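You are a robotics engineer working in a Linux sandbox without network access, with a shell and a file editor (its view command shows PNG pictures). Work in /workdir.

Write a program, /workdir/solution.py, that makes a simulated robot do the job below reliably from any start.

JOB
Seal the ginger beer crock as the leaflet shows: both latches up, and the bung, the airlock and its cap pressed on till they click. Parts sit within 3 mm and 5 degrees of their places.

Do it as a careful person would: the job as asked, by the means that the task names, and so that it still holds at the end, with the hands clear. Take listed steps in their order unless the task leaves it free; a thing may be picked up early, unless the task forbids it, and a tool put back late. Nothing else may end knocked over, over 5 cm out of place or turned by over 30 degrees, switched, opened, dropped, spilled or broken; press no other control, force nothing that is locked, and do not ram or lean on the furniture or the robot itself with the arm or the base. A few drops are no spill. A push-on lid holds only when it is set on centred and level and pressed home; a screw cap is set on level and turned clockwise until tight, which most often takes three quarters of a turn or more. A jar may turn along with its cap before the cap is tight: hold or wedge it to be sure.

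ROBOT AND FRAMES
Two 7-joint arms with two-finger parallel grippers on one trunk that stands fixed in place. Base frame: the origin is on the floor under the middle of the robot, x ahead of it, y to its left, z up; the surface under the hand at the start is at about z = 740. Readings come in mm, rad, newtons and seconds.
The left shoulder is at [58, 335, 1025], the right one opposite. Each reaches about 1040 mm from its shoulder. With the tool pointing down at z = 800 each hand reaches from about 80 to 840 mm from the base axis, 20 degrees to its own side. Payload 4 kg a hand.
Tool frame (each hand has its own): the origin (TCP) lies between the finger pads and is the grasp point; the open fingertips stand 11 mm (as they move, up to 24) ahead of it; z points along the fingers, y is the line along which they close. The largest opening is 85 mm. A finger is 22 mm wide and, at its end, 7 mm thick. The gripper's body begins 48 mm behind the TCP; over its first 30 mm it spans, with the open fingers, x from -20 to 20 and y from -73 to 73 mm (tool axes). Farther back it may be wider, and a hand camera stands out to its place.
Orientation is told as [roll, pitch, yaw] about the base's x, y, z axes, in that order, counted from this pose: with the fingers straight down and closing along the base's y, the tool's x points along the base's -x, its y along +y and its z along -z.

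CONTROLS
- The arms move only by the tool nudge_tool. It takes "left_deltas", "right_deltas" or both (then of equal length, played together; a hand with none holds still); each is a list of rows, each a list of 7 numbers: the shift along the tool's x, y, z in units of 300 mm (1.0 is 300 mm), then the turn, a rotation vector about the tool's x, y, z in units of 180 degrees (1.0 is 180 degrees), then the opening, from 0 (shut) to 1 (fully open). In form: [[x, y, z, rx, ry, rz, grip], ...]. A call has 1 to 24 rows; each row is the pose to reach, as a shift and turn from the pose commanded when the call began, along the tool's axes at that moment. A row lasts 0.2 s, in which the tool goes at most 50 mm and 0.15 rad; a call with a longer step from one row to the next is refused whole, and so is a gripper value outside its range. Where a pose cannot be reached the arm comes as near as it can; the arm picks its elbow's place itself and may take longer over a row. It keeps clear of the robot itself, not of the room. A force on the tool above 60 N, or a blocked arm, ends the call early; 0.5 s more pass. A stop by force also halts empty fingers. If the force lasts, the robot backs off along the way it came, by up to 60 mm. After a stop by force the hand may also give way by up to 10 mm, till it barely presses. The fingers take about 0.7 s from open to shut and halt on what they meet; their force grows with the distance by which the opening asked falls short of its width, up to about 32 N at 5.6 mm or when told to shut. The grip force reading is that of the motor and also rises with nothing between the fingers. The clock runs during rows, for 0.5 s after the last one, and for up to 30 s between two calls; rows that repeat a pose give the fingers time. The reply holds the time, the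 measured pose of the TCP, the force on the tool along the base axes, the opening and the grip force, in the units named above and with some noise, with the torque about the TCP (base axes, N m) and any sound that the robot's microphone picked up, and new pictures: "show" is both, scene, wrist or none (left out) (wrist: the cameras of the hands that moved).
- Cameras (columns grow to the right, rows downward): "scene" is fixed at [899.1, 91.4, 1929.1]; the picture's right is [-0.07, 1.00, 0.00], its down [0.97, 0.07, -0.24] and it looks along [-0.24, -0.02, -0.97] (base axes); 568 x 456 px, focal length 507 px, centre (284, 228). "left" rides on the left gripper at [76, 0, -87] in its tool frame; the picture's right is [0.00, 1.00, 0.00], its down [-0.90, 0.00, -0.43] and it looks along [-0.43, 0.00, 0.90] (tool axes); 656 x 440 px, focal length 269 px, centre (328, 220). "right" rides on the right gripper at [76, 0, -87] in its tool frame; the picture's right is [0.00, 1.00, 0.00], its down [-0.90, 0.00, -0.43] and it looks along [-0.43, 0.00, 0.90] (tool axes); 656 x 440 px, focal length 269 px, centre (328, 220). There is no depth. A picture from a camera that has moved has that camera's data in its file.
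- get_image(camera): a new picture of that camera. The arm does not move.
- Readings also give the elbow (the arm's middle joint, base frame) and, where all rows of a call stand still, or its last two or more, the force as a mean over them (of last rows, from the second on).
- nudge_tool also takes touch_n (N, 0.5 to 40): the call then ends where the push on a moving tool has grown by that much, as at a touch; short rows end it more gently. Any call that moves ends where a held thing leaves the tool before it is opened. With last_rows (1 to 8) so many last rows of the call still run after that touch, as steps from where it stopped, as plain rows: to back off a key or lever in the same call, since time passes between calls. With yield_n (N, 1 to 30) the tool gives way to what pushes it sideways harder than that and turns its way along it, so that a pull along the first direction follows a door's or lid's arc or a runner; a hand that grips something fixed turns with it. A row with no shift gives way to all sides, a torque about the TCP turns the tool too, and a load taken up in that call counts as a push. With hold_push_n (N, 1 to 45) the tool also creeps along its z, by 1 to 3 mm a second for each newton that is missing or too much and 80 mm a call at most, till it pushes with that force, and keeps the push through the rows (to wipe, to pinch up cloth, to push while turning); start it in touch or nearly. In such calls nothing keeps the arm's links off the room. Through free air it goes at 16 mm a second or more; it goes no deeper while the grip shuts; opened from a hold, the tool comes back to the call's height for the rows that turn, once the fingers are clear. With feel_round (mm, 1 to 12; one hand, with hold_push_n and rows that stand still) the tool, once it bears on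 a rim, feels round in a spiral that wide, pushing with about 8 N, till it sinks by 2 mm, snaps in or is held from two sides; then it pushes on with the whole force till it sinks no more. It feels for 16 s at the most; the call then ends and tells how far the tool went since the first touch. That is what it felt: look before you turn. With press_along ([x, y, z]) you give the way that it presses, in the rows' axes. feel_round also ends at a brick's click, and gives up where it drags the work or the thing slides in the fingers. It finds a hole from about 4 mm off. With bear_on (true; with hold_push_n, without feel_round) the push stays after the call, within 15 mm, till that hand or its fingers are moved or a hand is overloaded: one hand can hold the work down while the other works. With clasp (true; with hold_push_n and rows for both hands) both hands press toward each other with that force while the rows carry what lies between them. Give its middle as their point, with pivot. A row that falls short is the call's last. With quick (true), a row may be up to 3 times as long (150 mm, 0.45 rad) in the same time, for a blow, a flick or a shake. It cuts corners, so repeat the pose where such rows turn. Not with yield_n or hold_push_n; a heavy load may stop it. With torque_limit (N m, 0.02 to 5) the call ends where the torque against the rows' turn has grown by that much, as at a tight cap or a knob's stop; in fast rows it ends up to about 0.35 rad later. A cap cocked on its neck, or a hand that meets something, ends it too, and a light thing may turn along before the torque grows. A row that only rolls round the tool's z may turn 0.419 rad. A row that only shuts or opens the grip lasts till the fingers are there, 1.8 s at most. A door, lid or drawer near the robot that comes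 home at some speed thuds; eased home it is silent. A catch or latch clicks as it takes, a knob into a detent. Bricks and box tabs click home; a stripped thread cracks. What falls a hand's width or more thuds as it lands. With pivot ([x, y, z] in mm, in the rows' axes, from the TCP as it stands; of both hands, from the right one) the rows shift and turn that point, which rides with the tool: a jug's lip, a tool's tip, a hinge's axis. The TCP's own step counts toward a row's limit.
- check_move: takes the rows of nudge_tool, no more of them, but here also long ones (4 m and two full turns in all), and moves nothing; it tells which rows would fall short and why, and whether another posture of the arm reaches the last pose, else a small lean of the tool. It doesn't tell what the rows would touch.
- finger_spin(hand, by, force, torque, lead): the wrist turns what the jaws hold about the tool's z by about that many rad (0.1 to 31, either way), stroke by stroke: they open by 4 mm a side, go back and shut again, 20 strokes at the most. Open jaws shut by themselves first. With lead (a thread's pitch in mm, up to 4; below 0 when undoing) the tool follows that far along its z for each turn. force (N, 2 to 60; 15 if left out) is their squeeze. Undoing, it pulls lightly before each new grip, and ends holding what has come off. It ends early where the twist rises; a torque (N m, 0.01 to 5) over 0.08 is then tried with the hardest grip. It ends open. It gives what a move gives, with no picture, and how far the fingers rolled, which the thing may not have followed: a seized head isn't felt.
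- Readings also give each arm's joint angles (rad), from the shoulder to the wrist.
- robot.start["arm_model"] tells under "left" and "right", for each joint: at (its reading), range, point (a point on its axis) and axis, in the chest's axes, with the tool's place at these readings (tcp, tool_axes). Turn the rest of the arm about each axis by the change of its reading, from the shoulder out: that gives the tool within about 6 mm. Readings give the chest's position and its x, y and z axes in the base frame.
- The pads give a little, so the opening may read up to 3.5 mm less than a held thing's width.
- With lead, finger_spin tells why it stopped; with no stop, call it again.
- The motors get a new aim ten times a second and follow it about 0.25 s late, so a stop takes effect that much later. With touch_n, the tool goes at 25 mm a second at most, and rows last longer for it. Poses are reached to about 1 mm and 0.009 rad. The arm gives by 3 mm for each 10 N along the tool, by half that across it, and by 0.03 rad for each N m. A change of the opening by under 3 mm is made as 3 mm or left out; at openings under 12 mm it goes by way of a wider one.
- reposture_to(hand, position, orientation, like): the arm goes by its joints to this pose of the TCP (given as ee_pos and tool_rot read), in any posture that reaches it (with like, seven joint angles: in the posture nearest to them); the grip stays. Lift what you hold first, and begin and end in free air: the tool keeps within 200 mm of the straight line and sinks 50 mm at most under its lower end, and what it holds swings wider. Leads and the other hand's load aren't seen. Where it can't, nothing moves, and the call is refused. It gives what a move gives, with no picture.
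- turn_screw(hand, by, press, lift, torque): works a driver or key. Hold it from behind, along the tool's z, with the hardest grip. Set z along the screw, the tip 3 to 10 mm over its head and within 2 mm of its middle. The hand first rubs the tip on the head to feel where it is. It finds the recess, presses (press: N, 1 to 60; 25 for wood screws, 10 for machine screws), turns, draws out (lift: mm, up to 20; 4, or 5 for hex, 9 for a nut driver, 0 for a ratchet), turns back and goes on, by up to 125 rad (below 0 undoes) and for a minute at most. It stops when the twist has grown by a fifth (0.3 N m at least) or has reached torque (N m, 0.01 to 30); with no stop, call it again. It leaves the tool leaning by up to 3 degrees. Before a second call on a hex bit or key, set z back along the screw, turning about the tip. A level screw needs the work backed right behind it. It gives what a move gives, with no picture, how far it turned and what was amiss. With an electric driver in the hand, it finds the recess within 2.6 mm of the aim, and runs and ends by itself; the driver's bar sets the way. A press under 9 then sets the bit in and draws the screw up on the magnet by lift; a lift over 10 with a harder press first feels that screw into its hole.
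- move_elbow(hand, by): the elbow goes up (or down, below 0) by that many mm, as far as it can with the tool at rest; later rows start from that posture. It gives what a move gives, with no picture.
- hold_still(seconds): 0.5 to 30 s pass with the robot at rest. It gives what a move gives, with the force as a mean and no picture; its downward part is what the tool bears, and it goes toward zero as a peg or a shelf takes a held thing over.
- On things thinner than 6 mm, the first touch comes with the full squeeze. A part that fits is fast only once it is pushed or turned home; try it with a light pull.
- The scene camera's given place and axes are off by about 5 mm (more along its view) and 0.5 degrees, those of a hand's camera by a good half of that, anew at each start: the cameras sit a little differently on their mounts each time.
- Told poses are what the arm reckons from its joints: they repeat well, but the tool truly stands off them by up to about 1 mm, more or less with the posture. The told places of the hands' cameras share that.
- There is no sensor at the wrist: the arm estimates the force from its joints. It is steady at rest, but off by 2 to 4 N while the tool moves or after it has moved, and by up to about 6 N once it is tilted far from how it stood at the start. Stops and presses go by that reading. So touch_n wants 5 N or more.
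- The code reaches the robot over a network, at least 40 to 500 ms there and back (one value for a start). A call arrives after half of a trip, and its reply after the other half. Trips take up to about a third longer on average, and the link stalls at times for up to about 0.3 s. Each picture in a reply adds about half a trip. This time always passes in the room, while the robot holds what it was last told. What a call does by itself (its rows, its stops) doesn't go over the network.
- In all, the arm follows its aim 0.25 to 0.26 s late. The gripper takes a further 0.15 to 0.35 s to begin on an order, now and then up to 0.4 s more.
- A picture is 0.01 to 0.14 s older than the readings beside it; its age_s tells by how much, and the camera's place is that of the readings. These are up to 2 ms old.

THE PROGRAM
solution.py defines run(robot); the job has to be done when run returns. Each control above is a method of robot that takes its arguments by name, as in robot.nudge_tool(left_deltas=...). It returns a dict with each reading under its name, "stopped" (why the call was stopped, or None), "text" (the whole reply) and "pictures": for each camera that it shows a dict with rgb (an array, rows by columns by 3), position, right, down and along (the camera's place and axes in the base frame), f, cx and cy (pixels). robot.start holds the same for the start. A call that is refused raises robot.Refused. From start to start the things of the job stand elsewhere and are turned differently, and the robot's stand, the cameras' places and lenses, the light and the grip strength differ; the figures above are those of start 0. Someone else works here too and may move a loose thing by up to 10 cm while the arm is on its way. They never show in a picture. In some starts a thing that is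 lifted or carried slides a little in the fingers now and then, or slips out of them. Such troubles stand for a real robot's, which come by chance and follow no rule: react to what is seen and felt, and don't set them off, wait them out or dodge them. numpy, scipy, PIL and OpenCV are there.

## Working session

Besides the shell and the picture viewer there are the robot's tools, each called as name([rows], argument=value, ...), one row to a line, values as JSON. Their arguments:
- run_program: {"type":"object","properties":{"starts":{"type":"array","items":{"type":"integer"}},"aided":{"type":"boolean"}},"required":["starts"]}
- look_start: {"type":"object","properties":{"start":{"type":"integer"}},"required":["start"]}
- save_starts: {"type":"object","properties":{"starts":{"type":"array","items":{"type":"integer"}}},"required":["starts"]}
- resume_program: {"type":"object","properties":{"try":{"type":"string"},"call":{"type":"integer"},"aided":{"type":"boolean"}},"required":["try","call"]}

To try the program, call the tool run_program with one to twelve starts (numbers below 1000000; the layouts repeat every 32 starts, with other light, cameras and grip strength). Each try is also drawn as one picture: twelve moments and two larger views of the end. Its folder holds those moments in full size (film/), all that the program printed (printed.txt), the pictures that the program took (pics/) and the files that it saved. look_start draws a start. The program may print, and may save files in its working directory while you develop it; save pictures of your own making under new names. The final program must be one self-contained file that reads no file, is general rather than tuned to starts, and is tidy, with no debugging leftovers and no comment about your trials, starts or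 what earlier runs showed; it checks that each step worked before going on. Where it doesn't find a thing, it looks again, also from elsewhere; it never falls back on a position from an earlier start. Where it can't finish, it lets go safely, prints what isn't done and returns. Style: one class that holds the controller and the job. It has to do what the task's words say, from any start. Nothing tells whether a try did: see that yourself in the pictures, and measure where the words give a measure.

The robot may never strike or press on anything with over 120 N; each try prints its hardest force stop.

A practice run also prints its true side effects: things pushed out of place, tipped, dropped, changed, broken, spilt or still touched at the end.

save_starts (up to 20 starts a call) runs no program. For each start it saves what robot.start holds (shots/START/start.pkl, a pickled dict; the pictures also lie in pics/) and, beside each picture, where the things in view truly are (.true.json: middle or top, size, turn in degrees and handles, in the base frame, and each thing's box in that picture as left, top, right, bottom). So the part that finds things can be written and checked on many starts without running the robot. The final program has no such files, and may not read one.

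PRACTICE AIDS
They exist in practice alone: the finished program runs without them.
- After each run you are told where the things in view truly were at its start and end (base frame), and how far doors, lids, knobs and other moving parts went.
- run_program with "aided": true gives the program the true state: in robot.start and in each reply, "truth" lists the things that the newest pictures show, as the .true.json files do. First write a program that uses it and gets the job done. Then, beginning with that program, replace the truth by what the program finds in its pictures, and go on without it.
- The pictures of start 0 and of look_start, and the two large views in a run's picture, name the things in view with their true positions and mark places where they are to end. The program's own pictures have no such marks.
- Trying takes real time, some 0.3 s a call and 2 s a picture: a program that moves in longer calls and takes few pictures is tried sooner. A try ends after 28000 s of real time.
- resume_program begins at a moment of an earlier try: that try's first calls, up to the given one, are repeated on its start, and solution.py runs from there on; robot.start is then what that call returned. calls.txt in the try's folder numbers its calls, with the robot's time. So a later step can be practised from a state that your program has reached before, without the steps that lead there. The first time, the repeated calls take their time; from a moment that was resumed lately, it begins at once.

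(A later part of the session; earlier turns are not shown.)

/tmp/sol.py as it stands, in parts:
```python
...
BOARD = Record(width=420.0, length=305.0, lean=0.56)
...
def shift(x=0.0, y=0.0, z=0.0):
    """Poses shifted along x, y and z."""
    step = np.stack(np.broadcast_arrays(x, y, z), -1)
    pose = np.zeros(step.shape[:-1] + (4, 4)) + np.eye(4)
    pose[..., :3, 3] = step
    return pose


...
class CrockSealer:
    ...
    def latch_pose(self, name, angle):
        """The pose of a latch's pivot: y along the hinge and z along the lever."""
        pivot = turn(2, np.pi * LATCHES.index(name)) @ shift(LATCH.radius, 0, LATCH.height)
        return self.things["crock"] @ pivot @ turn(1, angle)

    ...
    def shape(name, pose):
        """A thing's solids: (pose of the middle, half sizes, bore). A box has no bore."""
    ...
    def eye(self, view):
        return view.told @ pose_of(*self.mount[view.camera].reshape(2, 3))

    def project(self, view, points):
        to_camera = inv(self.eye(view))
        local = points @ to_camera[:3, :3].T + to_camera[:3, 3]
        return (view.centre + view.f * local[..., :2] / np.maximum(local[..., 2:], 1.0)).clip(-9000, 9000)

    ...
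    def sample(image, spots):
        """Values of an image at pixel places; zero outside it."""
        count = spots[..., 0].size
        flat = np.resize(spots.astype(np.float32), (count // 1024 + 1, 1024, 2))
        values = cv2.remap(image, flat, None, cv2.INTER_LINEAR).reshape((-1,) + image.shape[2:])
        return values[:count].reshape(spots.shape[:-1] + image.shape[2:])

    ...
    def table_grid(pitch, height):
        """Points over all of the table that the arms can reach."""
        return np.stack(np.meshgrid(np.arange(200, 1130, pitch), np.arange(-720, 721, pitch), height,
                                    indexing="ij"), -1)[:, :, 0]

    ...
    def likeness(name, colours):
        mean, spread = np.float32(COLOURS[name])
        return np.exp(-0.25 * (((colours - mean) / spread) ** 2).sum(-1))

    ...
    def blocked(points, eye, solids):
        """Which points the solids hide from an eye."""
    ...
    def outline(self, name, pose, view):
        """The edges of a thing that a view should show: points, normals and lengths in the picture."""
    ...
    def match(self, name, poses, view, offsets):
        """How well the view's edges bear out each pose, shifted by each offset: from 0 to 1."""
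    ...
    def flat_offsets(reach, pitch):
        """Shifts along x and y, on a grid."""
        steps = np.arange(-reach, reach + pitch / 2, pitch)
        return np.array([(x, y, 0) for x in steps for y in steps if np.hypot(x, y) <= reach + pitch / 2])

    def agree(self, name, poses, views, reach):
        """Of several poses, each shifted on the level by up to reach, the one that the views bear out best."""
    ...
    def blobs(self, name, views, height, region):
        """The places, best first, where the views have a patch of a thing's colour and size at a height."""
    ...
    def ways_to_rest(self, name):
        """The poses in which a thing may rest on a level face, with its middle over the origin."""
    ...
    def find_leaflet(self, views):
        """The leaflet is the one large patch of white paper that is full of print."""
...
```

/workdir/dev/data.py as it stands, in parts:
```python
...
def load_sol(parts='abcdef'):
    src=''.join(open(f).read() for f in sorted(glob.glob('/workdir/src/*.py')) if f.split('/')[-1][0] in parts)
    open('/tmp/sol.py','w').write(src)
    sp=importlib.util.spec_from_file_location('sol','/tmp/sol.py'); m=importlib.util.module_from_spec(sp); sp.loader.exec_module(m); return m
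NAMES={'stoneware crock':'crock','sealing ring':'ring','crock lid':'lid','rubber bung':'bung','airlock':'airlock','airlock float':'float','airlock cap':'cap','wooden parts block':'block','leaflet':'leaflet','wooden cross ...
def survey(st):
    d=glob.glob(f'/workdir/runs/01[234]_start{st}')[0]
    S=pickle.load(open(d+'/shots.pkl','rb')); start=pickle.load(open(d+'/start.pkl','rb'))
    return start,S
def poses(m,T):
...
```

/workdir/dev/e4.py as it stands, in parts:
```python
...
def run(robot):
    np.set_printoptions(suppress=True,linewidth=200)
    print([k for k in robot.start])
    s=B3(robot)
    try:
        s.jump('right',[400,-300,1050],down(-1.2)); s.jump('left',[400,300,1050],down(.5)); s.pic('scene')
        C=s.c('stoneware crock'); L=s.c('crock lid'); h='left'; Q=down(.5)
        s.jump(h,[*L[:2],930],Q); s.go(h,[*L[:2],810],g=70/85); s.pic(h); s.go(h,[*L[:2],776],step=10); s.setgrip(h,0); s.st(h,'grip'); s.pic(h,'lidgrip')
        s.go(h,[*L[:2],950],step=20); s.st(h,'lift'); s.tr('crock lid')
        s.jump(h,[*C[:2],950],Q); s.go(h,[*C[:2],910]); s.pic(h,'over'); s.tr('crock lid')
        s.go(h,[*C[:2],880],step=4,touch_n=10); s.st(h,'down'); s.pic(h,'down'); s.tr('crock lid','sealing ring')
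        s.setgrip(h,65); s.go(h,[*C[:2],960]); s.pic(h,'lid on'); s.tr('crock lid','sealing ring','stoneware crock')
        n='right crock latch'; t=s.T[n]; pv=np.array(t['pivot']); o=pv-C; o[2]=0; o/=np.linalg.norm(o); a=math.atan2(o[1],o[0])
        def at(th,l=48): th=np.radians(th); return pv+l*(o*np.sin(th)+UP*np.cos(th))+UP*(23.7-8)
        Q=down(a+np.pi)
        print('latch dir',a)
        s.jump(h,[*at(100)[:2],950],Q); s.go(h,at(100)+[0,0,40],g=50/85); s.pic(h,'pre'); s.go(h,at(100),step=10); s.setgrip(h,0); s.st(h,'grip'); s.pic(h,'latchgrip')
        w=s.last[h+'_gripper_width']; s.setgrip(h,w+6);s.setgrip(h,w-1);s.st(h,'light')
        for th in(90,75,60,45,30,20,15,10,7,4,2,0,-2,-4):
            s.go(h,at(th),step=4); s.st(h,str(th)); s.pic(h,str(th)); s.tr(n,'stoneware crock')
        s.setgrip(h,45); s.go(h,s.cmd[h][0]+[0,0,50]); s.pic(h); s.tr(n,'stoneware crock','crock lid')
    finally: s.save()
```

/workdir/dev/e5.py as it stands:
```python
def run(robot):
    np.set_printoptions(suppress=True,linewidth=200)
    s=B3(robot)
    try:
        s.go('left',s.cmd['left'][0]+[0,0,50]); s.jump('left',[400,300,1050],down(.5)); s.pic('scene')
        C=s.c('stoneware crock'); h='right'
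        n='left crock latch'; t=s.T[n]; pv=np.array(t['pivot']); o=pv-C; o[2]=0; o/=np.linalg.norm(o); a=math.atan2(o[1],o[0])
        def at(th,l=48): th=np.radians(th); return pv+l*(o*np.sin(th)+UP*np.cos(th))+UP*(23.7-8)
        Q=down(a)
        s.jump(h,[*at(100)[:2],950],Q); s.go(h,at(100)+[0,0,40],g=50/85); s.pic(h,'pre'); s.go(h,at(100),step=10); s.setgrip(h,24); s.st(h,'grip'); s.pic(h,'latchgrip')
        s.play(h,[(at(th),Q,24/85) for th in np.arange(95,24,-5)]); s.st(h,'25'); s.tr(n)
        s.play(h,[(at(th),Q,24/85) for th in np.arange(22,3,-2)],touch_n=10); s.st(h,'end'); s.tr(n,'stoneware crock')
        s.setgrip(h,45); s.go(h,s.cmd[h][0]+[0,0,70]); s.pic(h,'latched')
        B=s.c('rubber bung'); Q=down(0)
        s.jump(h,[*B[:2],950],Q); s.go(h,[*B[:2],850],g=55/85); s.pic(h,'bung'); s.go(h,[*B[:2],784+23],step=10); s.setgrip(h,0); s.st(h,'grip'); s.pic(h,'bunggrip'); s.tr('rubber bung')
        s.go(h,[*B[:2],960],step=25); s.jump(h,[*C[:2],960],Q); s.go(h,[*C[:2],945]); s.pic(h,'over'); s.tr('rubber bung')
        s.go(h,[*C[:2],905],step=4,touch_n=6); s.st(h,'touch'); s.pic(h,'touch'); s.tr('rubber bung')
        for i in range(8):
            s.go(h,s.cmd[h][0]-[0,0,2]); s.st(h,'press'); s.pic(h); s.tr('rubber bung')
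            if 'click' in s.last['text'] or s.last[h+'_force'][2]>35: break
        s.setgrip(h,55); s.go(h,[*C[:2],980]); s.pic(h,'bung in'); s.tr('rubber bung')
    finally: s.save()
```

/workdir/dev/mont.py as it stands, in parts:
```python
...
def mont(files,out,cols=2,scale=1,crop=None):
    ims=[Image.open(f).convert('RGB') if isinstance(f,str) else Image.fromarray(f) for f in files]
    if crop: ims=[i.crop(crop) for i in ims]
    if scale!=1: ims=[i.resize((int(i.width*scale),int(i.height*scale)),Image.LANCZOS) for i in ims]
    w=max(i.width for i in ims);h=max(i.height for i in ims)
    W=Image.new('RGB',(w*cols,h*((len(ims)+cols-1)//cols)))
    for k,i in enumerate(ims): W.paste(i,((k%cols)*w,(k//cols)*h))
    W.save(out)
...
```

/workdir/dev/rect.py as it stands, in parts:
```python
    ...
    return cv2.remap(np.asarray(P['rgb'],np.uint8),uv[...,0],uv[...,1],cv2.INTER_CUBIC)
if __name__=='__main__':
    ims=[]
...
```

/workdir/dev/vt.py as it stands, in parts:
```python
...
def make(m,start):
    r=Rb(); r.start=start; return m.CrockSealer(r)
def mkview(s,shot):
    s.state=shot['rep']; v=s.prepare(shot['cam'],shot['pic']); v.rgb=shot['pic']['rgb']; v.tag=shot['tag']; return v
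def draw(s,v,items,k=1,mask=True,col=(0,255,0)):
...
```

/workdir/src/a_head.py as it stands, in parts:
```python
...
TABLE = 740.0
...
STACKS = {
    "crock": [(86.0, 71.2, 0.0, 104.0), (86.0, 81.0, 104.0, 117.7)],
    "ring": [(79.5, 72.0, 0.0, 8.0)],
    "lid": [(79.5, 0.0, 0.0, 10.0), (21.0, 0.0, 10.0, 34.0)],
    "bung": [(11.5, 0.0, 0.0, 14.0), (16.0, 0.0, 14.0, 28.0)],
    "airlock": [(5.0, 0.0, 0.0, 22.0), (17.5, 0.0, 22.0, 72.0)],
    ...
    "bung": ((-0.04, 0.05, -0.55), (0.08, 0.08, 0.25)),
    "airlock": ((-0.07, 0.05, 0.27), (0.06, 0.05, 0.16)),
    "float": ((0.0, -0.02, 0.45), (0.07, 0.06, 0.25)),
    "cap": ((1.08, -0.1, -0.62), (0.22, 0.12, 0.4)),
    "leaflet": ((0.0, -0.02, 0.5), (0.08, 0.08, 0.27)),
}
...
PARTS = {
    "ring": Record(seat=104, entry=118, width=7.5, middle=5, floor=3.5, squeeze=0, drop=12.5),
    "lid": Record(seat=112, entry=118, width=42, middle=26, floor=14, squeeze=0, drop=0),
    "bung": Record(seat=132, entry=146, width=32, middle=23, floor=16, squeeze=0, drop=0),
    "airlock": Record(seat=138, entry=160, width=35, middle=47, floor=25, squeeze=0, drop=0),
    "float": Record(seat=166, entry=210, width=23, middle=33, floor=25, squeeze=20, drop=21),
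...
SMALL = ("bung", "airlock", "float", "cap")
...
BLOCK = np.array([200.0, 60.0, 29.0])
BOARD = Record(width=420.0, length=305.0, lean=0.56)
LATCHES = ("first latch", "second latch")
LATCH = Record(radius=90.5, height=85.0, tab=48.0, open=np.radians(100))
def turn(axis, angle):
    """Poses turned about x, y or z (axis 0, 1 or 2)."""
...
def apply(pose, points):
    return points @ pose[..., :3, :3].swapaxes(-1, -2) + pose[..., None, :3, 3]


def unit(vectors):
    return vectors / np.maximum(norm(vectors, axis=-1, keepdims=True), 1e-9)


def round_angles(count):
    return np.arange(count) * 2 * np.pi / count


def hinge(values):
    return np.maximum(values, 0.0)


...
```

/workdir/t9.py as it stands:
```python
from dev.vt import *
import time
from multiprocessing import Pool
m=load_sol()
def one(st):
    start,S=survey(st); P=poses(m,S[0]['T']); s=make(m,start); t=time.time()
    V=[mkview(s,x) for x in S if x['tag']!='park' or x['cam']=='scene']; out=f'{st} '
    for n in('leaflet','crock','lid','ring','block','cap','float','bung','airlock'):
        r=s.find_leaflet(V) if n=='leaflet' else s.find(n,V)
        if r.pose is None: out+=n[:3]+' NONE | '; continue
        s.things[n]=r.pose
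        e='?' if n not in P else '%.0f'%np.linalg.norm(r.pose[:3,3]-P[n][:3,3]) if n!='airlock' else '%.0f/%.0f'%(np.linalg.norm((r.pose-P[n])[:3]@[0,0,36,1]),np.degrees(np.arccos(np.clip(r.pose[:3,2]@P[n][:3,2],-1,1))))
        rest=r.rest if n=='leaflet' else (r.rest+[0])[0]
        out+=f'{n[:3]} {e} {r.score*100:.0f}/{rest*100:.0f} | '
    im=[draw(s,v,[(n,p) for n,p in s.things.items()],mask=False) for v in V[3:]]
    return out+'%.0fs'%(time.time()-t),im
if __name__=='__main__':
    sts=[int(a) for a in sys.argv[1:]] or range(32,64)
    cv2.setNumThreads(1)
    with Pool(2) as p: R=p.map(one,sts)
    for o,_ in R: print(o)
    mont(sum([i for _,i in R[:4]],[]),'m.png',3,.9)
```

```bash
cd /workdir; cat > t10.py <<'E'
from dev.vt import *
from scipy.optimize import minimize
m=load_sol()
D=[]
for st in (32,36,37,47,58,60):
    start,S=survey(st); P=poses(m,S[0]['T']); s=make(m,start)
    for x in S:
        if x['tag']=='out' or x['cam']=='scene': D.append((s,mkview(s,x),P['leaflet']))
def score(p,show=False):
    m.BOARD.width,m.BOARD.length,m.BOARD.lean=p[0],p[1],p[2]/100
    t=[]
    for s,v,P in D:
        sc,sh=s.match('leaflet',[P@m.shift(0,p[3],p[4])],v,s.flat_offsets(8,2)); t.append(sc.max())
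    if show: print(np.round(t,2))
    return -np.mean(t)
p=np.array([420,305,56,0,0.]); print(score(p,1))
for step in (8,4,2,1):
  for it in range(3):
    for d in list(np.eye(5)*[1,1,.5,1,1])+[np.array([0,0,.33,-1,0]),np.array([0,-1,0,.5,.85])]:
        c=[p+k*step*d for k in(-2,-1,0,1,2)]; p=c[int(np.argmin([score(q) for q in c]))]
  print(p,score(p))
score(p,1)
mont([draw(s,v,[('leaflet',P@m.shift(0,p[3],p[4]))],mask=False) for s,v,P in D[4:8]+D[13:15]],'m.png',3,.9)
E
OMP_NUM_THREADS=1 python3 t10.py
```

```text
[0.88 0.85 0.86 0.84 0.73 0.73 0.81 0.74 0.89 0.87 0.79 0.8  0.75 0.77 0.76 0.8  0.82 0.75 0.9  0.85 0.85 0.9  0.69 0.84]
-0.81122451707202
[428. 297.  56.   0.   0.] -0.8350110994361511
[424. 301.  52.   4.   0.] -0.9032782508314116
[424.   303.    51.66   2.     0.  ] -0.9116385935441412
[424.   303.    51.66   2.     0.  ] -0.9116385935441412
[0.93 0.85 0.86 0.93 0.88 0.94 0.91 0.88 0.94 0.93 0.82 0.95 0.95 0.9  0.88 0.92 0.95 0.88 0.94 0.94 0.95 0.92 0.88 0.96]
```

View /workdir/m.png

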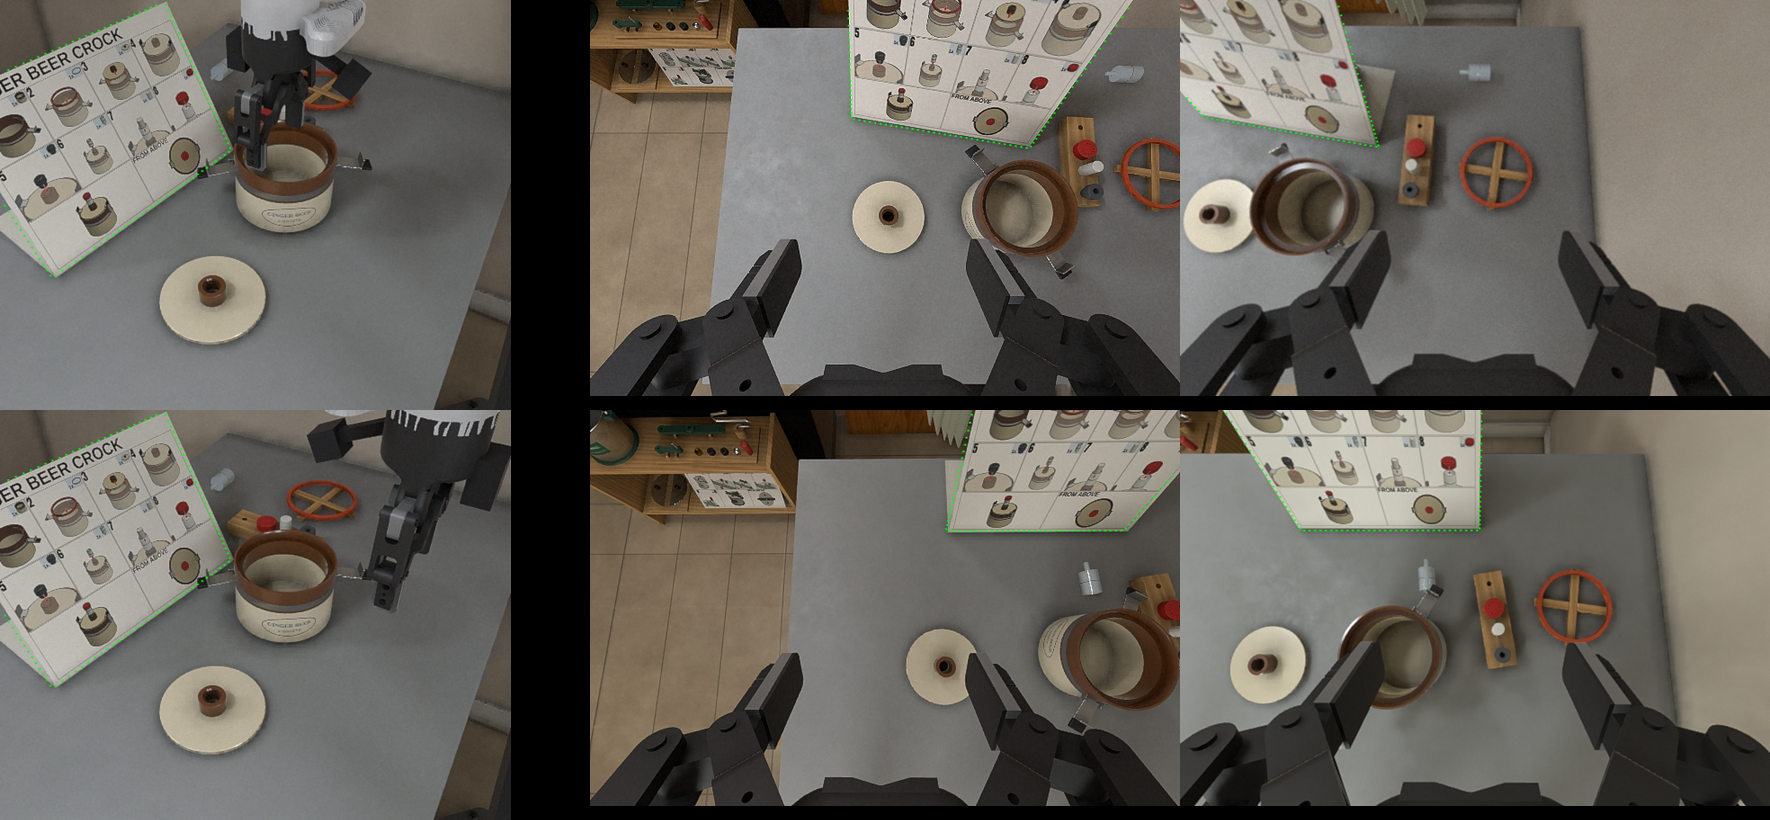

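```bash
cd /workdir; sed -i 's/BOARD = Record(width=420.0, length=305.0, lean=0.56)/BOARD = Record(width=422.0, length=303.0, lean=0.52)/' src/a_head.py
cat > t11.py <<'E'
from dev.vt import *
m=load_sol()
for st in (42,32,61,39,44,47,53,60,35):
    start,S=survey(st); P=poses(m,S[0]['T']); s=make(m,start)
    V=[mkview(s,x) for x in S if x['tag']!='park' or x['cam']=='scene']
    s.things['leaflet']=s.find_leaflet(V).pose
    for n in('crock','lid','ring'): s.things[n]=P[n]
    print(st,'block',[(np.round(m.apply(m.inv(P['block']),p[None])[0,:2]).tolist(),round(q,2)) for p,q in s.blobs('block',V,769,lambda g:True)])
    for n in('block','cap','float','bung'): s.things[n]=P[n]
    c=P['airlock']@[0,0,47,1]
    print('   air',[(np.round(p-c[:3])[:2].tolist(),round(q,2),round(s.agree('airlock',m.shift(p[0],p[1],740)@np.array(s.ways_to_rest('airlock')),V,10).score,2)) for p,q in s.blobs('airlock',V,757,lambda g:True)], round(s.agree('airlock',[P['airlock']],V,10).score,2))
E
OMP_NUM_THREADS=1 python3 t11.py
```

```text
42 block [([-333.0, 934.0], np.float64(0.36)), ([-373.0, 984.0], np.float64(0.35)), ([-469.0, 899.0], np.float64(0.35)), ([-442.0, 864.0], np.float64(0.31)), ([-306.0, 899.0], np.float64(0.29))]
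   air [([21.0, -17.0], np.float64(0.35), np.float64(0.24)), ([161.0, 871.0], np.float64(0.34), np.float64(0.17)), ([161.0, 995.0], np.float64(0.32), np.float64(0.28)), ([157.0, 927.0], np.float64(0.31), np.float64(0.26)), ([301.0, 903.0], np.float64(0.3), np.float64(0.2))] 0.55
32 block [([9.0, 25.0], np.float64(0.4)), ([-33.0, 36.0], np.float64(0.27)), ([53.0, 19.0], np.float64(0.27)), ([74.0, -32.0], np.float64(0.26)), ([60.0, 62.0], np.float64(0.24))]
   air [([633.0, -70.0], np.float64(0.31), np.float64(0.18)), ([-15.0, -18.0], np.float64(0.24), np.float64(0.42)), ([149.0, 282.0], np.float64(0.22), np.float64(0.11)), ([5.0, 10.0], np.float64(0.2), np.float64(0.39)), ([481.0, -514.0], np.float64(0.16), np.float64(0.12))] 0.57
61 block [([-1.0, 21.0], np.float64(0.35)), ([443.0, 907.0], np.float64(0.31)), ([41.0, 51.0], np.float64(0.28)), ([436.0, 863.0], np.float64(0.26)), ([76.0, -7.0], np.float64(0.26))]
   air [([-12.0, 7.0], np.float64(0.45), np.float64(0.5)), ([16.0, -5.0], np.float64(0.35), np.float64(0.45)), ([-80.0, 991.0], np.float64(0.34), np.float64(0.22)), ([-4.0, 1031.0], np.float64(0.32), np.float64(0.16)), ([-692.0, 843.0], np.float64(0.32), np.float64(0.15))] 0.56
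39 block [([-5.0, -0.0], np.float64(0.39)), ([143.0, 1.0], np.float64(0.32)), ([138.0, 1073.0], np.float64(0.31)), ([254.0, 1054.0], np.float64(0.29)), ([139.0, 1029.0], np.float64(0.29))]
   air [([-3.0, -4.0], np.float64(0.41), np.float64(0.31)), ([137.0, 812.0], np.float64(0.37), np.float64(0.26)), ([141.0, 880.0], np.float64(0.33), np.float64(0.26)), ([-107.0, -40.0], np.float64(0.33), np.float64(0.18)), ([-27.0, -356.0], np.float64(0.33), np.float64(0.21))] 0.47
44 block [([-6.0, -2.0], np.float64(0.42)), ([453.0, 889.0], np.float64(0.39)), ([449.0, 837.0], np.float64(0.33)), ([38.0, -2.0], np.float64(0.28)), ([-94.0, 5.0], np.float64(0.27))]
   air [([-3.0, -8.0], np.float64(0.41), np.float64(0.36)), ([-603.0, -420.0], np.float64(0.39), np.float64(0.25)), ([325.0, -420.0], np.float64(0.38), np.float64(0.21)), ([189.0, 588.0], np.float64(0.32), np.float64(0.22)), ([185.0, 536.0], np.float64(0.32), np.float64(0.22))] 0.51
47 block [([-5.0, 2.0], np.float64(0.4)), ([40.0, 3.0], np.float64(0.31)), ([532.0, 909.0], np.float64(0.25)), ([48.0, -47.0], np.float64(0.25)), ([49.0, 58.0], np.float64(0.25))]
   air [([-6.0, 6.0], np.float64(0.35), np.float64(0.34)), ([-90.0, -218.0], np.float64(0.33), np.float64(0.19)), ([26.0, 6.0], np.float64(0.3), np.float64(0.27)), ([346.0, 746.0], np.float64(0.28), np.float64(0.23)), ([194.0, 702.0], np.float64(0.27), np.float64(0.2))] 0.48
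53 block [([-5.0, 2.0], np.float64(0.42)), ([255.0, 895.0], np.float64(0.34)), ([-521.0, -19.0], np.float64(0.3)), ([39.0, 3.0], np.float64(0.28)), ([130.0, 36.0], np.float64(0.25))]
   air [([-63.0, -469.0], np.float64(0.35), np.float64(0.15)), ([273.0, 459.0], np.float64(0.34), np.float64(0.19)), ([-155.0, -593.0], np.float64(0.33), np.float64(0.29)), ([237.0, 407.0], np.float64(0.32), np.float64(0.17)), ([257.0, 355.0], np.float64(0.32), np.float64(0.14))] 0.28
60 block [([-4.0, 5.0], np.float64(0.42)), ([84.0, -62.0], np.float64(0.33)), ([41.0, 3.0], np.float64(0.29)), ([303.0, 1003.0], np.float64(0.28)), ([47.0, 53.0], np.float64(0.26))]
   air [([-9.0, 2.0], np.float64(0.4), np.float64(0.32)), ([23.0, 2.0], np.float64(0.29), np.float64(0.41)), ([167.0, 1050.0], np.float64(0.25), np.float64(0.19)), ([-201.0, 86.0], np.float64(0.25), np.float64(0.13)), ([203.0, 874.0], np.float64(0.24), np.float64(0.19))] 0.49
35 block [([-2.0, -2.0], np.float64(0.39)), ([264.0, 872.0], np.float64(0.3)), ([42.0, -1.0], np.float64(0.28)), ([120.0, 46.0], np.float64(0.27)), ([333.0, 842.0], np.float64(0.26))]
   air [([210.0, 945.0], np.float64(0.36), np.float64(0.21)), ([-2.0, -11.0], np.float64(0.3), np.float64(0.32)), ([62.0, 949.0], np.float64(0.29), np.float64(0.26)), ([182.0, 889.0], np.float64(0.27), np.float64(0.13)), ([130.0, 993.0], np.float64(0.24), np.float64(0.24))] 0.52
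```

```bash
cd /workdir; OMP_NUM_THREADS=1 python3 t9.py 53 32 59 46
```

```text
53 lea ? 46/175 | cro 2 70/0 | lid 2 84/0 | rin 2 81/0 | blo 2 64/54 | cap 2 61/15 | flo 0 65/35 | bun 0 61/36 | air 416/90 31/27 | 7s
32 lea 9 66/126 | cro 4 68/0 | lid 3 85/0 | rin 4 76/0 | blo 32 30/19 | cap 4 67/31 | flo 4 61/26 | bun 3 57/30 | air 22/177 32/28 | 8s
59 lea ? 30/163 | cro 5 52/16 | lid 6 84/14 | rin 6 62/0 | blo 6 41/22 | cap 2 59/20 | flo 3 58/27 | bun 3 59/25 | air 4/1 39/30 | 6s
46 lea ? 64/169 | cro 2 69/18 | lid 1 85/0 | rin 2 77/0 | blo 3 59/34 | cap 1 59/0 | flo 1 62/36 | bun 1 61/35 | air 2/6 49/39 | 7s
```

View /workdir/m.png

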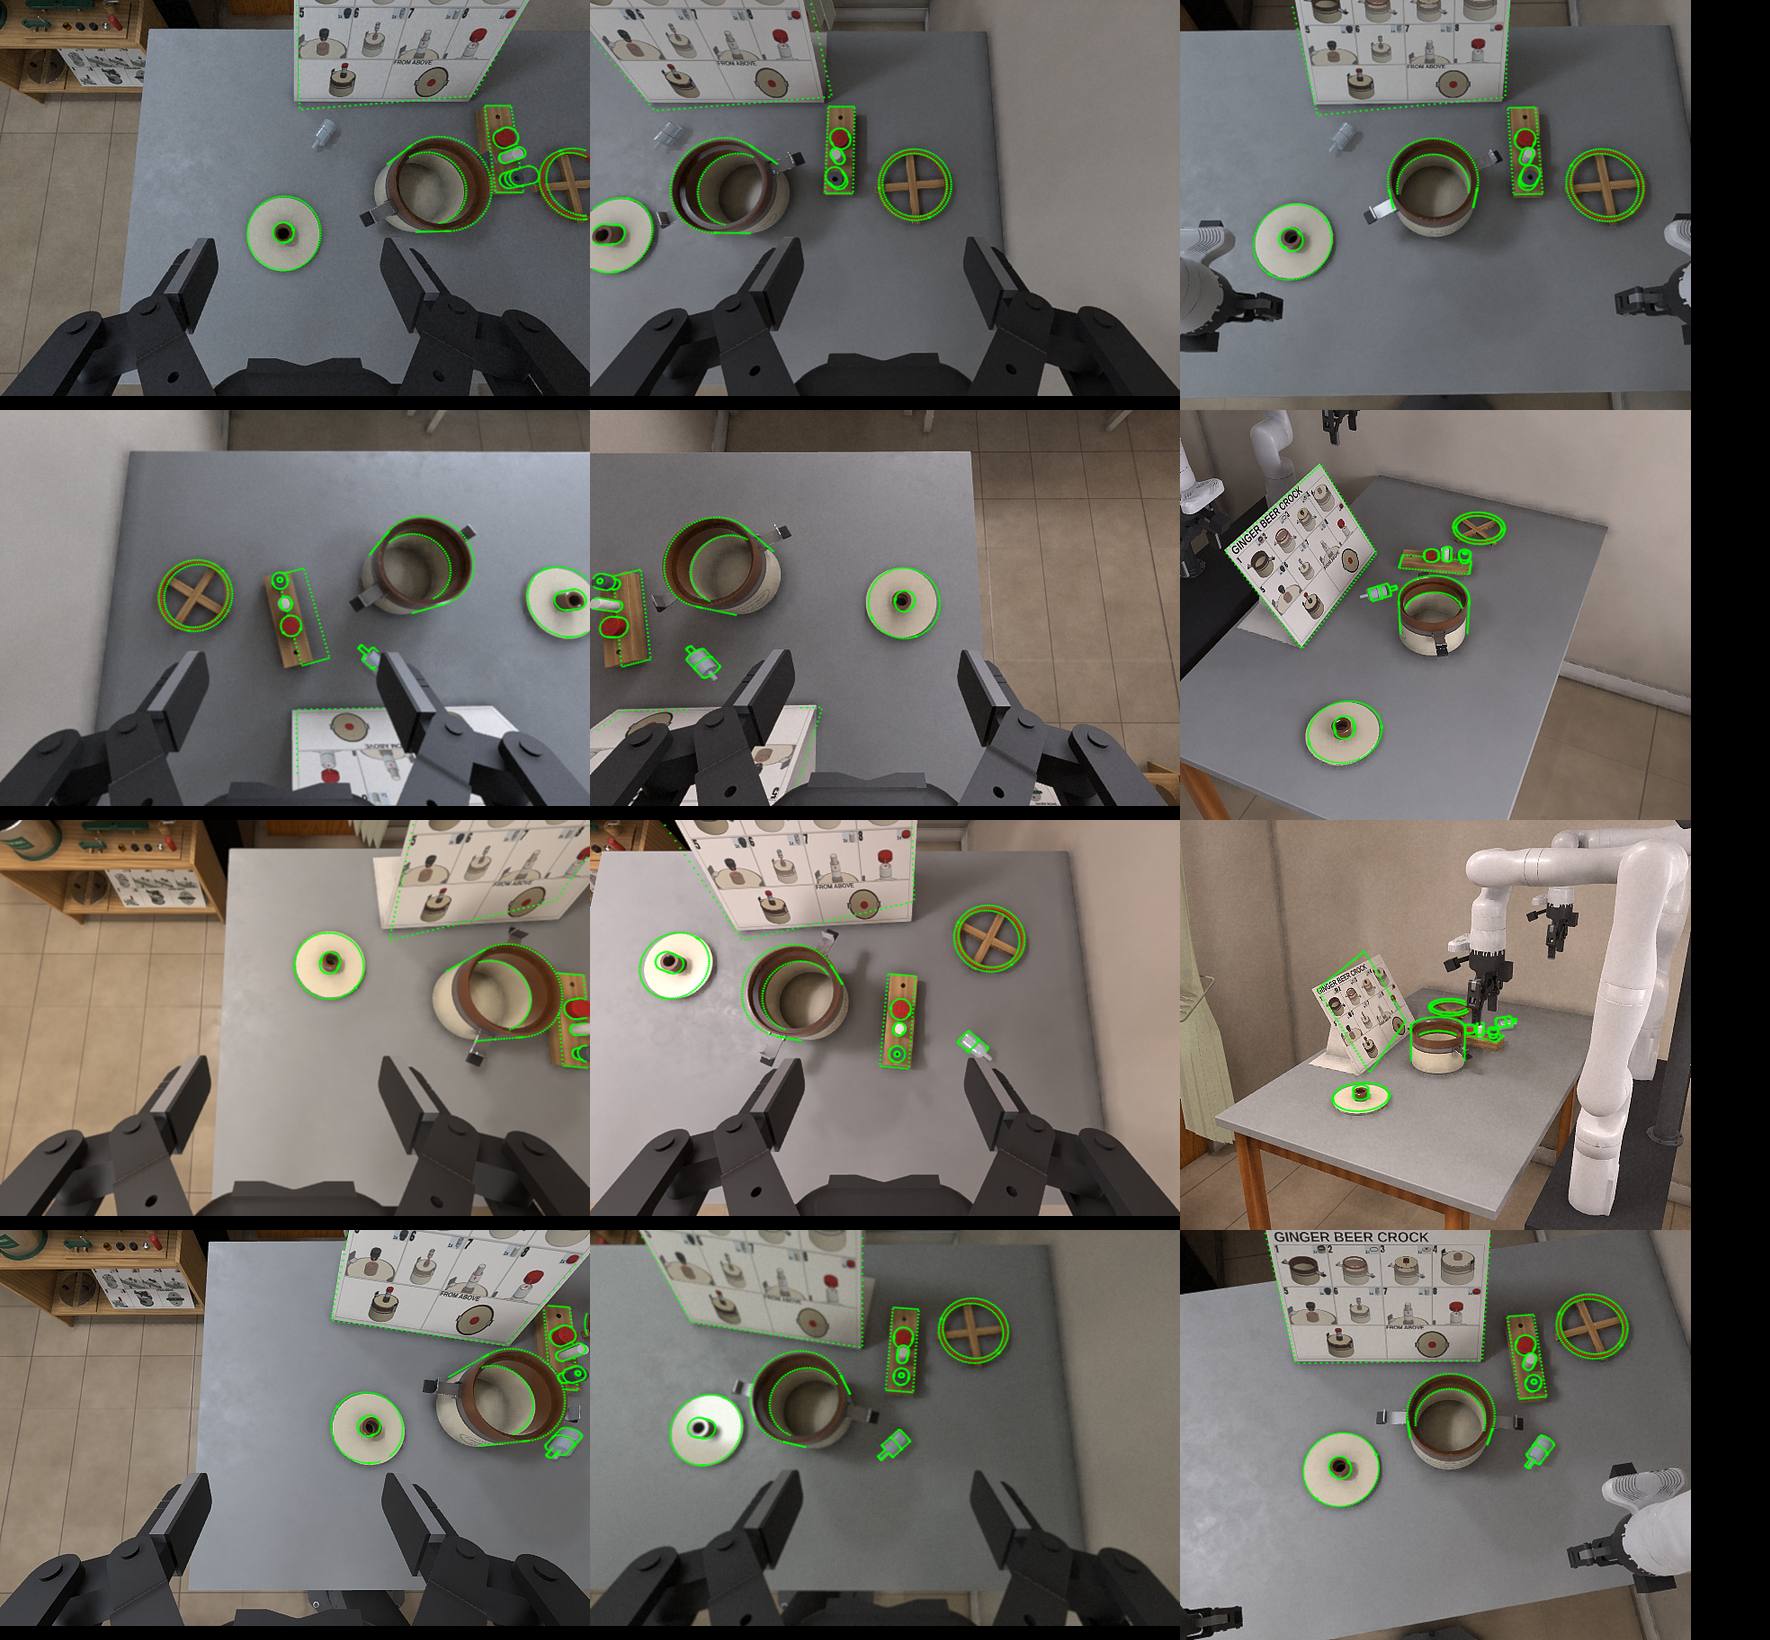

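```bash
cd /workdir; cat > src/d_vis2.py <<'E'
    # ------------------------------------------------------------------ finding things

    @staticmethod
    def flat_offsets(reach, pitch):
        """Shifts along x and y, on a grid."""
        steps = np.arange(-int(reach / pitch), int(reach / pitch) + 1) * pitch
        return np.array([(x, y, 0) for x in steps for y in steps if np.hypot(x, y) <= reach + pitch / 2])

    @staticmethod
    def swivels(name, pose, angles):
        """A pose turned about the upright through the thing's middle."""
        middle = (pose @ [0, 0, PARTS[name].middle if name in SMALL else 0, 1])[:3]
        return shift(*middle) @ turn(2, np.radians(angles)) @ shift(*-middle) @ pose

    def agree(self, name, poses, views, reach, plane=np.eye(3)):
        """Of several poses, each shifted in a plane by up to reach, the one that the views bear out best."""
        poses = np.array(poses)
        totals, weights, shifts = np.zeros(len(poses)), np.zeros(len(poses)), np.zeros((len(poses), 3))
        for view in views:
            if max(self.outline(name, pose, view).share for pose in poses[::len(poses) // 3 + 1]) < 0.12:
                continue
            pixel = norm(self.eye(view)[:3, 3] - poses[0, :3, 3]) / view.f
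            offsets = self.flat_offsets(reach + 5 * (view.camera == "scene"), max(1.1 * pixel, reach / 12)) @ plane.T
            scores, shares = self.match(name, poses, view, offsets)
            weight = shares * min(2 / pixel, 2.5) ** 2
            totals += weight * scores.max(1)
            weights += weight
            shifts += (weight * scores.max(1))[:, None] * offsets[scores.argmax(1)]
        scores = totals / (weights + 0.25)
        best = scores.argmax()
        return Record(score=scores[best], index=best, pose=shift(*shifts[best] / max(totals[best], 1e-6)) @ poses[best])

    def colour_maps(self, name, views, grid):
        """Over a level grid: how much the views look like a thing, like the table, and how many see it."""
        coarse = grid[1::3, 1::3]
        solids = self.solids(skip=(name,) if name in SMALL else set(self.things) - {"leaflet", "crock"} | {name})
        maps = np.zeros((3,) + grid.shape[:2])
        for view in views:
            spots = self.project(view, grid)
            hidden = self.blocked(coarse.reshape(-1, 3), self.eye(view)[:3, 3], solids).reshape(coarse.shape[:2])
            shown = self.sample(view.free, spots) * cv2.resize(np.float32(~hidden), grid.shape[1::-1])
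            colours = self.sample(view.colour, spots)
            alike = self.likeness(name, colours)
            if name == "airlock":
                coded = (colours * shown[..., None] * 150 + 128).clip(0, 255).astype(np.uint8)
                contrast = colours - (cv2.medianBlur(coded, 31) - 128.0) / 150
                alike = np.tanh(hinge(contrast @ [-4, 4, 3])) * np.exp(-(norm(contrast[..., :2], axis=-1) / 0.3) ** 4)
            maps += shown * np.array([alike, self.likeness("table", colours), np.ones(shown.shape)])
        return maps

    def blobs(self, name, views, height, region):
        """The places, best first, where the views have a patch of a thing's colour and size at a height."""
        pitch = 4.0
        grid = self.table_grid(pitch, height)
        alike, table, counts = self.colour_maps(name, views, grid)
        x, y = np.mgrid[-30:31, -30:31] * pitch
        outer = BLOCK[1] / 2 if name == "block" else max(tube[0] for tube in STACKS[name])
        inner = {"crock": 70, "ring": 71, "lid": 30}.get(name, -1)
        radii = [np.hypot(x, y)] if name != "block" else [
            np.maximum(np.abs(x * np.cos(yaw) + y * np.sin(yaw)) - (BLOCK[0] - BLOCK[1]) / 2,
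                       np.abs(y * np.cos(yaw) - x * np.sin(yaw))) for yaw in round_angles(24)[:12]]
        strength = np.zeros(alike.shape)
        for radius in radii:
            core, halo = (np.float64(mask) / mask.sum() for mask in (
                (radius > inner) & (radius <= outer), (radius > outer + 10) & (radius <= outer + 22)))
            means = [cv2.filter2D(alike, -1, mask) / (cv2.filter2D(counts, -1, mask) + 0.3) for mask in (core, halo)]
            strength = np.maximum(strength, means[0] - means[1])
        table_share = cv2.blur(table, (71, 71)) / (cv2.blur(counts, (71, 71)) + 0.1)
        strength *= region(grid) * np.clip(table_share / 0.4, 0, 1) ** 2
        places = []
        while len(places) < 5 and strength.max() > 0.05 + 0.3 * (places[0][1] if places else 0):
            peak = grid[np.unravel_index(strength.argmax(), strength.shape)]
            places.append((peak, strength.max()))
            strength[norm(grid - peak, axis=-1) < outer + 25] = 0
        return places

    def supports(self, name):
        """What a thing may rest on: (height, test whether points lie over it)."""
        def anywhere(_):
            return True

        def over_block(grid):
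            return (np.abs(apply(inv(self.things["block"]), grid))[..., :2] < BLOCK[:2] / 2).all(-1)

        def over_crock(grid):
            return norm((grid - self.things["crock"][:3, 3])[..., :2], axis=-1) < 80

        if name in self.seated:
            return [(TABLE + PARTS[name].seat, anywhere)]
        supports = [(TABLE, anywhere)]
        if name == "ring":
            supports.append((TABLE + STACKS["rest"][0][3], anywhere))
        if name in SMALL and "block" in self.things:
            supports.append((TABLE + BLOCK[2], over_block))
        if name in SMALL and name in self.fallen:
            supports.append((TABLE + PARTS["lid"].seat + STACKS["lid"][0][3], over_crock))
        return supports

    def ways_to_rest(self, name):
        """The sets of poses in which a thing may rest on a level face, over the origin."""
        if name == "block":
            return [turn(2, round_angles(36)[:18])]
        ways = [] if name == "airlock" else [np.eye(4)[None]]
        if name == "airlock" or name in SMALL and name in self.fallen:
            lying = shift(z=STACKS[name][-1][0]) @ turn(1, np.pi / 2) @ shift(z=-PARTS[name].middle)
            ways.append(turn(2, round_angles(20)) @ lying)
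        return ways

    def find(self, name, views):
        """Search the views for a thing; gives the pose that fits best and its score."""
        top = {"block": BLOCK[2], "airlock": 17.5, "lid": 10, "crock": 110}.get(name) or STACKS[name][-1][3] - 4
        found = [Record(score=0.0, pose=None)]
        for height, region in self.supports(name):
            for (place, strength), ways in itertools.product(self.blobs(name, views, height + top, region),
                                                             self.ways_to_rest(name)):
                result = self.agree(name, shift(*place[:2], height) @ ways, views, 40 if name == "block" else 13)
                turns = np.arange(-12, 13, 3) if len(ways) > 1 else [0]
                result = self.agree(name, self.swivels(name, result.pose, turns), views, 8)
                result.score *= min(strength + 0.7, 1)
                found.append(result)
        if name == "airlock" and "block" in self.things:
            for hole in self.things["block"] @ shift(np.array([-75, 75]), 0, BLOCK[2] - 22):
                if all(norm((pose - hole)[:2, 3]) > 30 for pose in self.things.values()):
                    found.append(self.agree(name, [hole], views, 6))
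        found.sort(key=lambda result: -result.score)
        found[0].rest = [round(r.score, 2) for r in found[1:] if r.pose is not None and norm((r.pose - found[0].pose)[:3, 3]) > 50]
        return found[0]

    def find_leaflet(self, views):
        """The leaflet is the one large patch of white paper that is full of print."""
        maps = []
        for view in views:
            print_density = cv2.blur(norm(view.edges, axis=-1), (25, 25))
            paper = cv2.blur(self.likeness("leaflet", view.colour) * view.free, (15, 15))
            maps.append(np.float32((np.minimum(paper / 0.5, 1) * np.minimum(print_density / 0.3, 1) - 0.45) * view.free))
        face = np.array([(u, v, 0) for u in np.linspace(-0.43, 0.43, 6) * BOARD.width
                         for v in np.linspace(0.1, 0.9, 5) * BOARD.length])
        tilt = turn(0, np.pi / 2 - BOARD.lean)

        def best(places, yaws):
            scores = np.zeros((len(yaws), len(places)))
            for (i, yaw), (view, image) in itertools.product(enumerate(yaws), zip(views, maps)):
                board = turn(2, yaw) @ tilt
                facing = unit(self.eye(view)[:3, 3] - places - board[:3, 1] * BOARD.length / 2) @ board[:3, 2]
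                spots = self.project(view, places[:, None] + apply(board, face))
                scores[i] += self.sample(image, spots).mean(1) * np.clip(facing * 4, 0, 1)
            i, j = np.unravel_index(scores.argmax(), scores.shape)
            return places[j], yaws[i]

        place, yaw = best(self.table_grid(40.0, TABLE)[:, 4:-4].reshape(-1, 3), round_angles(24))
        place, yaw = best(place + self.flat_offsets(50, 10), yaw + np.radians(np.arange(-15, 16, 3)))
        result = Record(pose=shift(*place) @ turn(2, yaw))
        for turns, reach in ((np.arange(-26, 27, 1.0), 45), (np.arange(-3, 3.1, 0.5), 15)):
            result = self.agree("leaflet", self.swivels("leaflet", result.pose, turns), views, reach)
        return result

    def find_latches(self, views, reach):
        """Turn the crock's pose so that the latches' edges fit the views."""
        angles = {name: self.latches.get(name, LATCH.open) for name in LATCHES}
        crock, self.latches = self.things["crock"], {}
        for turns in (np.arange(0, 360, 4.0), np.arange(-4, 4.1, 0.5)):
            turns = turns[np.argsort(np.abs(np.angle(np.exp(1j * np.radians(turns)))), kind="stable")]
            scores = []
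            for pose in self.swivels("crock", crock, turns):
                self.things["crock"] = pose
                scores.append(sum(self.agree(name, [self.latch_pose(name, angle)], views, reach).score
                                  for name, angle in angles.items()))
            crock = self.swivels("crock", crock, turns[np.argmax(np.round(scores, 6))])
        self.things["crock"], self.latches = crock, angles
        return max(scores) / 2

E
python3 - <<'E'
import re
s=open('/workdir/src/a_head.py').read()
s=s.replace('''    "airlock": ((-0.07, 0.05, 0.27), (0.06, 0.05, 0.16)),
''','''    "airlock": ((-0.07, 0.05, 0.27), (0.06, 0.05, 0.16)),
''').replace('''    "leaflet": ((0.0''','''    "table": ((0.0, 0.0, 0.0), (0.04, 0.04, 0.4)),
    "leaflet": ((0.0''')
open('/workdir/src/a_head.py','w').write(s)
E
cat > t9.py <<'E'
from dev.vt import *
import time
from multiprocessing import Pool
m=load_sol('abcd')
def one(st):
    start,S=survey(st); P=poses(m,S[0]['T']); s=make(m,start); t=time.time()
    V=[mkview(s,x) for x in S if x['tag']!='park' or x['cam']=='scene']; out=f'{st} '
    for n in('leaflet','crock','lid','ring','block','cap','float','bung','airlock'):
        r=s.find_leaflet(V) if n=='leaflet' else s.find(n,V)
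        if r.pose is None: out+=n[:3]+' NONE | '; continue
        s.things[n]=r.pose
        e='?' if n not in P else '%.0f'%np.linalg.norm(r.pose[:3,3]-P[n][:3,3]) if n!='airlock' else '%.0f/%.0f'%(np.linalg.norm((r.pose-P[n])[:3]@[0,0,36,1]),np.degrees(np.arccos(np.clip(r.pose[:3,2]@P[n][:3,2],-1,1))))
        rest=0 if n=='leaflet' else (r.rest+[0])[0]
        out+=f'{n[:2]} {e} {r.score*100:.0f}/{rest*100:.0f}|'
        if n=='crock':
            sc=s.find_latches(V,5); T=S[0]['T']; L=T.get('left crock latch') or T['right crock latch']; d=np.array(L['pivot'][:2])-T['stoneware crock']['centre'][:2]
            out+='la %.0f %.0f|'%(np.degrees(np.arcsin(np.cross(m.unit(d),s.things['crock'][:2,0]))),sc*100)
    im=[draw(s,v,[(n,p) for n,p in s.things.items()]+[(n,s.latch_pose(n,a)) for n,a in s.latches.items()],mask=False) for v in V[3:]]
    return out+'%.0fs'%(time.time()-t),im
if __name__=='__main__':
    sts=[int(a) for a in sys.argv[1:]] or range(32,64)
    cv2.setNumThreads(1)
    with Pool(2) as p: R=p.map(one,sts)
    for o,_ in R: print(o)
    mont(sum([i for _,i in R[:4]],[]),'m.png',3,.9)
E
OMP_NUM_THREADS=1 python3 t9.py 2>&1 | grep -v Deprec
```

```text
  out+='la %.0f %.0f|'%(np.degrees(np.arcsin(np.cross(m.unit(d),s.things['crock'][:2,0]))),sc*100)
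  out+='la %.0f %.0f|'%(np.degrees(np.arcsin(np.cross(m.unit(d),s.things['crock'][:2,0]))),sc*100)
32 le 4 84/0|cr 4 73/10|la -1 41|li 3 87/0|ri 4 76/0|bl 5 44/35|ca 2 67/0|fl 3 61/25|bu 3 58/30|ai 1/0 58/32|11s
33 le ? 81/0|cr 5 73/-0|la 0 38|li 4 78/12|ri 8 82/0|bl 9 64/24|ca 7 55/14|fl 5 67/14|bu 5 64/38|ai 6/1 42/33|13s
34 le ? 81/0|cr 4 74/0|la 0 42|li 1 85/0|ri 3 76/0|bl 2 67/32|ca 2 65/13|fl 3 69/23|bu 2 66/38|ai 2/0 54/28|13s
35 le ? 80/0|cr 4 79/0|la 0 49|li 3 87/0|ri 7 81/0|bl 6 63/38|ca 5 66/0|fl 4 70/16|bu 3 65/31|ai 6/1 51/35|10s
36 le 1 79/0|cr 1 68/0|la 1 42|li 2 89/0|ri 2 79/0|bl 0 59/32|ca 1 63/15|fl 3 61/16|bu 1 59/33|ai 0/2 51/24|17s
37 le 5 84/0|cr 4 77/0|la -0 47|li 2 86/13|ri 8 80/0|bl 5 63/27|ca 4 70/0|fl 5 67/22|bu 6 64/29|ai 5/1 64/40|13s
38 le ? 78/0|cr 4 74/17|la -0 35|li 3 83/0|ri 4 73/0|bl 5 62/44|ca 4 55/22|fl 5 56/14|bu 5 56/35|ai 3/2 54/32|11s
39 le ? 79/0|cr 3 75/0|la 1 45|li 3 85/0|ri 1 78/0|bl 4 71/56|ca 4 62/15|fl 2 64/32|bu 3 67/34|ai 3/0 46/30|12s
40 le ? 80/0|cr 3 74/0|la 0 49|li 2 85/0|ri 4 78/0|bl 4 68/43|ca 4 63/0|fl 4 62/9|bu 4 64/39|ai 4/2 56/27|13s
41 le ? 82/0|cr 8 73/0|la 0 37|li 3 81/8|ri 7 81/0|bl 6 61/34|ca 7 67/0|fl 7 70/19|bu 6 67/37|ai 6/1 56/33|11s
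42 le ? 72/0|cr 6 70/0|la 1 45|li 3 85/0|ri 9 73/0|bl 1 55/28|ca 9 50/0|fl 6 64/36|bu 6 60/34|ai 2/0 53/30|11s
43 le ? 83/0|cr 2 75/0|la -0 44|li 1 86/0|ri 2 80/0|bl 4 58/35|ca 2 57/0|fl 1 66/12|bu 1 63/36|ai 2/0 58/36|13s
44 le ? 82/0|cr 4 77/15|la 0 39|li 3 85/0|ri 8 77/0|bl 8 60/35|ca 6 60/0|fl 5 72/22|bu 5 66/32|ai 7/1 51/34|11s
45 le ? 80/0|cr 4 76/6|la -0 44|li 0 85/0|ri 3 76/0|bl 4 63/33|ca 3 62/4|fl 2 69/17|bu 2 62/35|ai 4/2 53/31|13s
46 le ? 80/0|cr 2 77/27|la -0 42|li 1 87/0|ri 1 77/0|bl 2 69/33|ca 1 59/6|fl 1 62/14|bu 2 62/35|ai 1/0 58/36|15s
47 le 1 81/0|cr 3 78/0|la 0 38|li 1 86/0|ri 2 78/0|bl 2 66/25|ca 2 63/0|fl 2 72/18|bu 2 70/36|ai 2/1 52/28|12s
48 le ? 79/0|cr 3 77/0|la -1 45|li 1 87/9|ri 1 76/0|bl 0 69/38|ca 1 63/-2|fl 1 65/15|bu 2 68/35|ai 1/2 54/33|12s
49 le ? 76/0|cr 4 72/0|la -1 46|li 3 84/0|ri 2 80/0|bl 2 69/37|ca 1 70/0|fl 2 70/22|bu 1 69/36|ai 1/1 57/30|11s
50 le ? 81/0|cr 3 72/27|la -1 44|li 2 83/9|ri 1 78/0|bl 1 59/36|ca 2 55/14|fl 2 69/23|bu 2 59/36|ai 3/0 58/30|13s
51 le ? 83/0|cr 5 71/0|la -3 40|li 7 83/8|ri 0 76/0|bl 3 59/28|ca 3 61/0|fl 2 70/19|bu 3 65/42|ai 26/179 43/36|11s
52 le ? 82/0|cr 1 74/0|la 1 38|li 4 81/9|ri 2 78/0|bl 5 57/49|ca 2 60/0|fl 1 68/20|bu 2 61/34|ai 3/3 50/29|11s
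53 le ? 81/0|cr 3 76/0|la -1 43|li 2 86/0|ri 2 82/0|bl 2 67/64|ca 1 61/0|fl 0 67/16|bu 1 62/37|ai 107/122 32/26|14s
54 le ? 79/0|cr 7 71/4|la 0 36|li 3 84/0|ri 8 75/0|bl 5 65/40|ca 4 60/14|fl 2 66/22|bu 1 64/32|ai 352/141 30/28|11s
55 le ? 79/0|cr 1 76/0|la 1 43|li 2 80/0|ri 3 78/0|bl 2 62/33|ca 2 63/0|fl 3 64/17|bu 2 63/32|ai 4/0 56/25|12s
56 le ? 79/0|cr 5 75/0|la 1 38|li 3 87/0|ri 7 79/0|bl 6 67/37|ca 6 64/17|fl 4 66/18|bu 5 67/37|ai 7/0 52/29|12s
57 le ? 82/0|cr 3 72/14|la 1 48|li 1 86/0|ri 2 79/0|bl 2 65/34|ca 2 59/9|fl 2 71/19|bu 3 65/36|ai 2/1 50/28|14s
58 le 0 83/0|cr 1 78/13|la -1 44|li 1 85/11|ri 1 81/0|bl 1 65/42|ca 3 61/4|fl 1 70/15|bu 2 64/38|ai 1/3 53/32|13s
59 le ? 66/0|cr 3 55/0|la 1 36|li 5 83/13|ri 5 69/0|bl 1 61/34|ca 2 59/3|fl 1 61/12|bu 0 63/30|ai 3/1 48/29|15s
60 le 4 81/0|cr 1 78/0|la -0 41|li 2 85/0|ri 2 77/0|bl 2 68/31|ca 1 71/0|fl 1 72/13|bu 1 68/34|ai 1/1 49/34|12s
61 le ? 70/0|cr 3 71/-0|la 1 39|li 2 85/3|ri 3 76/0|bl 4 56/33|ca 3 63/0|fl 1 63/12|bu 3 61/27|ai 8/2 47/37|10s
62 le ? 83/0|cr 2 80/17|la -1 46|li 3 86/10|ri 1 82/0|bl 3 69/30|ca 3 58/9|fl 3 64/20|bu 2 65/36|ai 4/1 50/35|12s
63 le ? 79/0|cr 3 79/17|la -0 43|li 7 86/12|ri 4 82/0|bl 3 61/34|ca 4 68/0|fl 4 73/13|bu 3 65/38|ai 5/2 50/27|12s
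```

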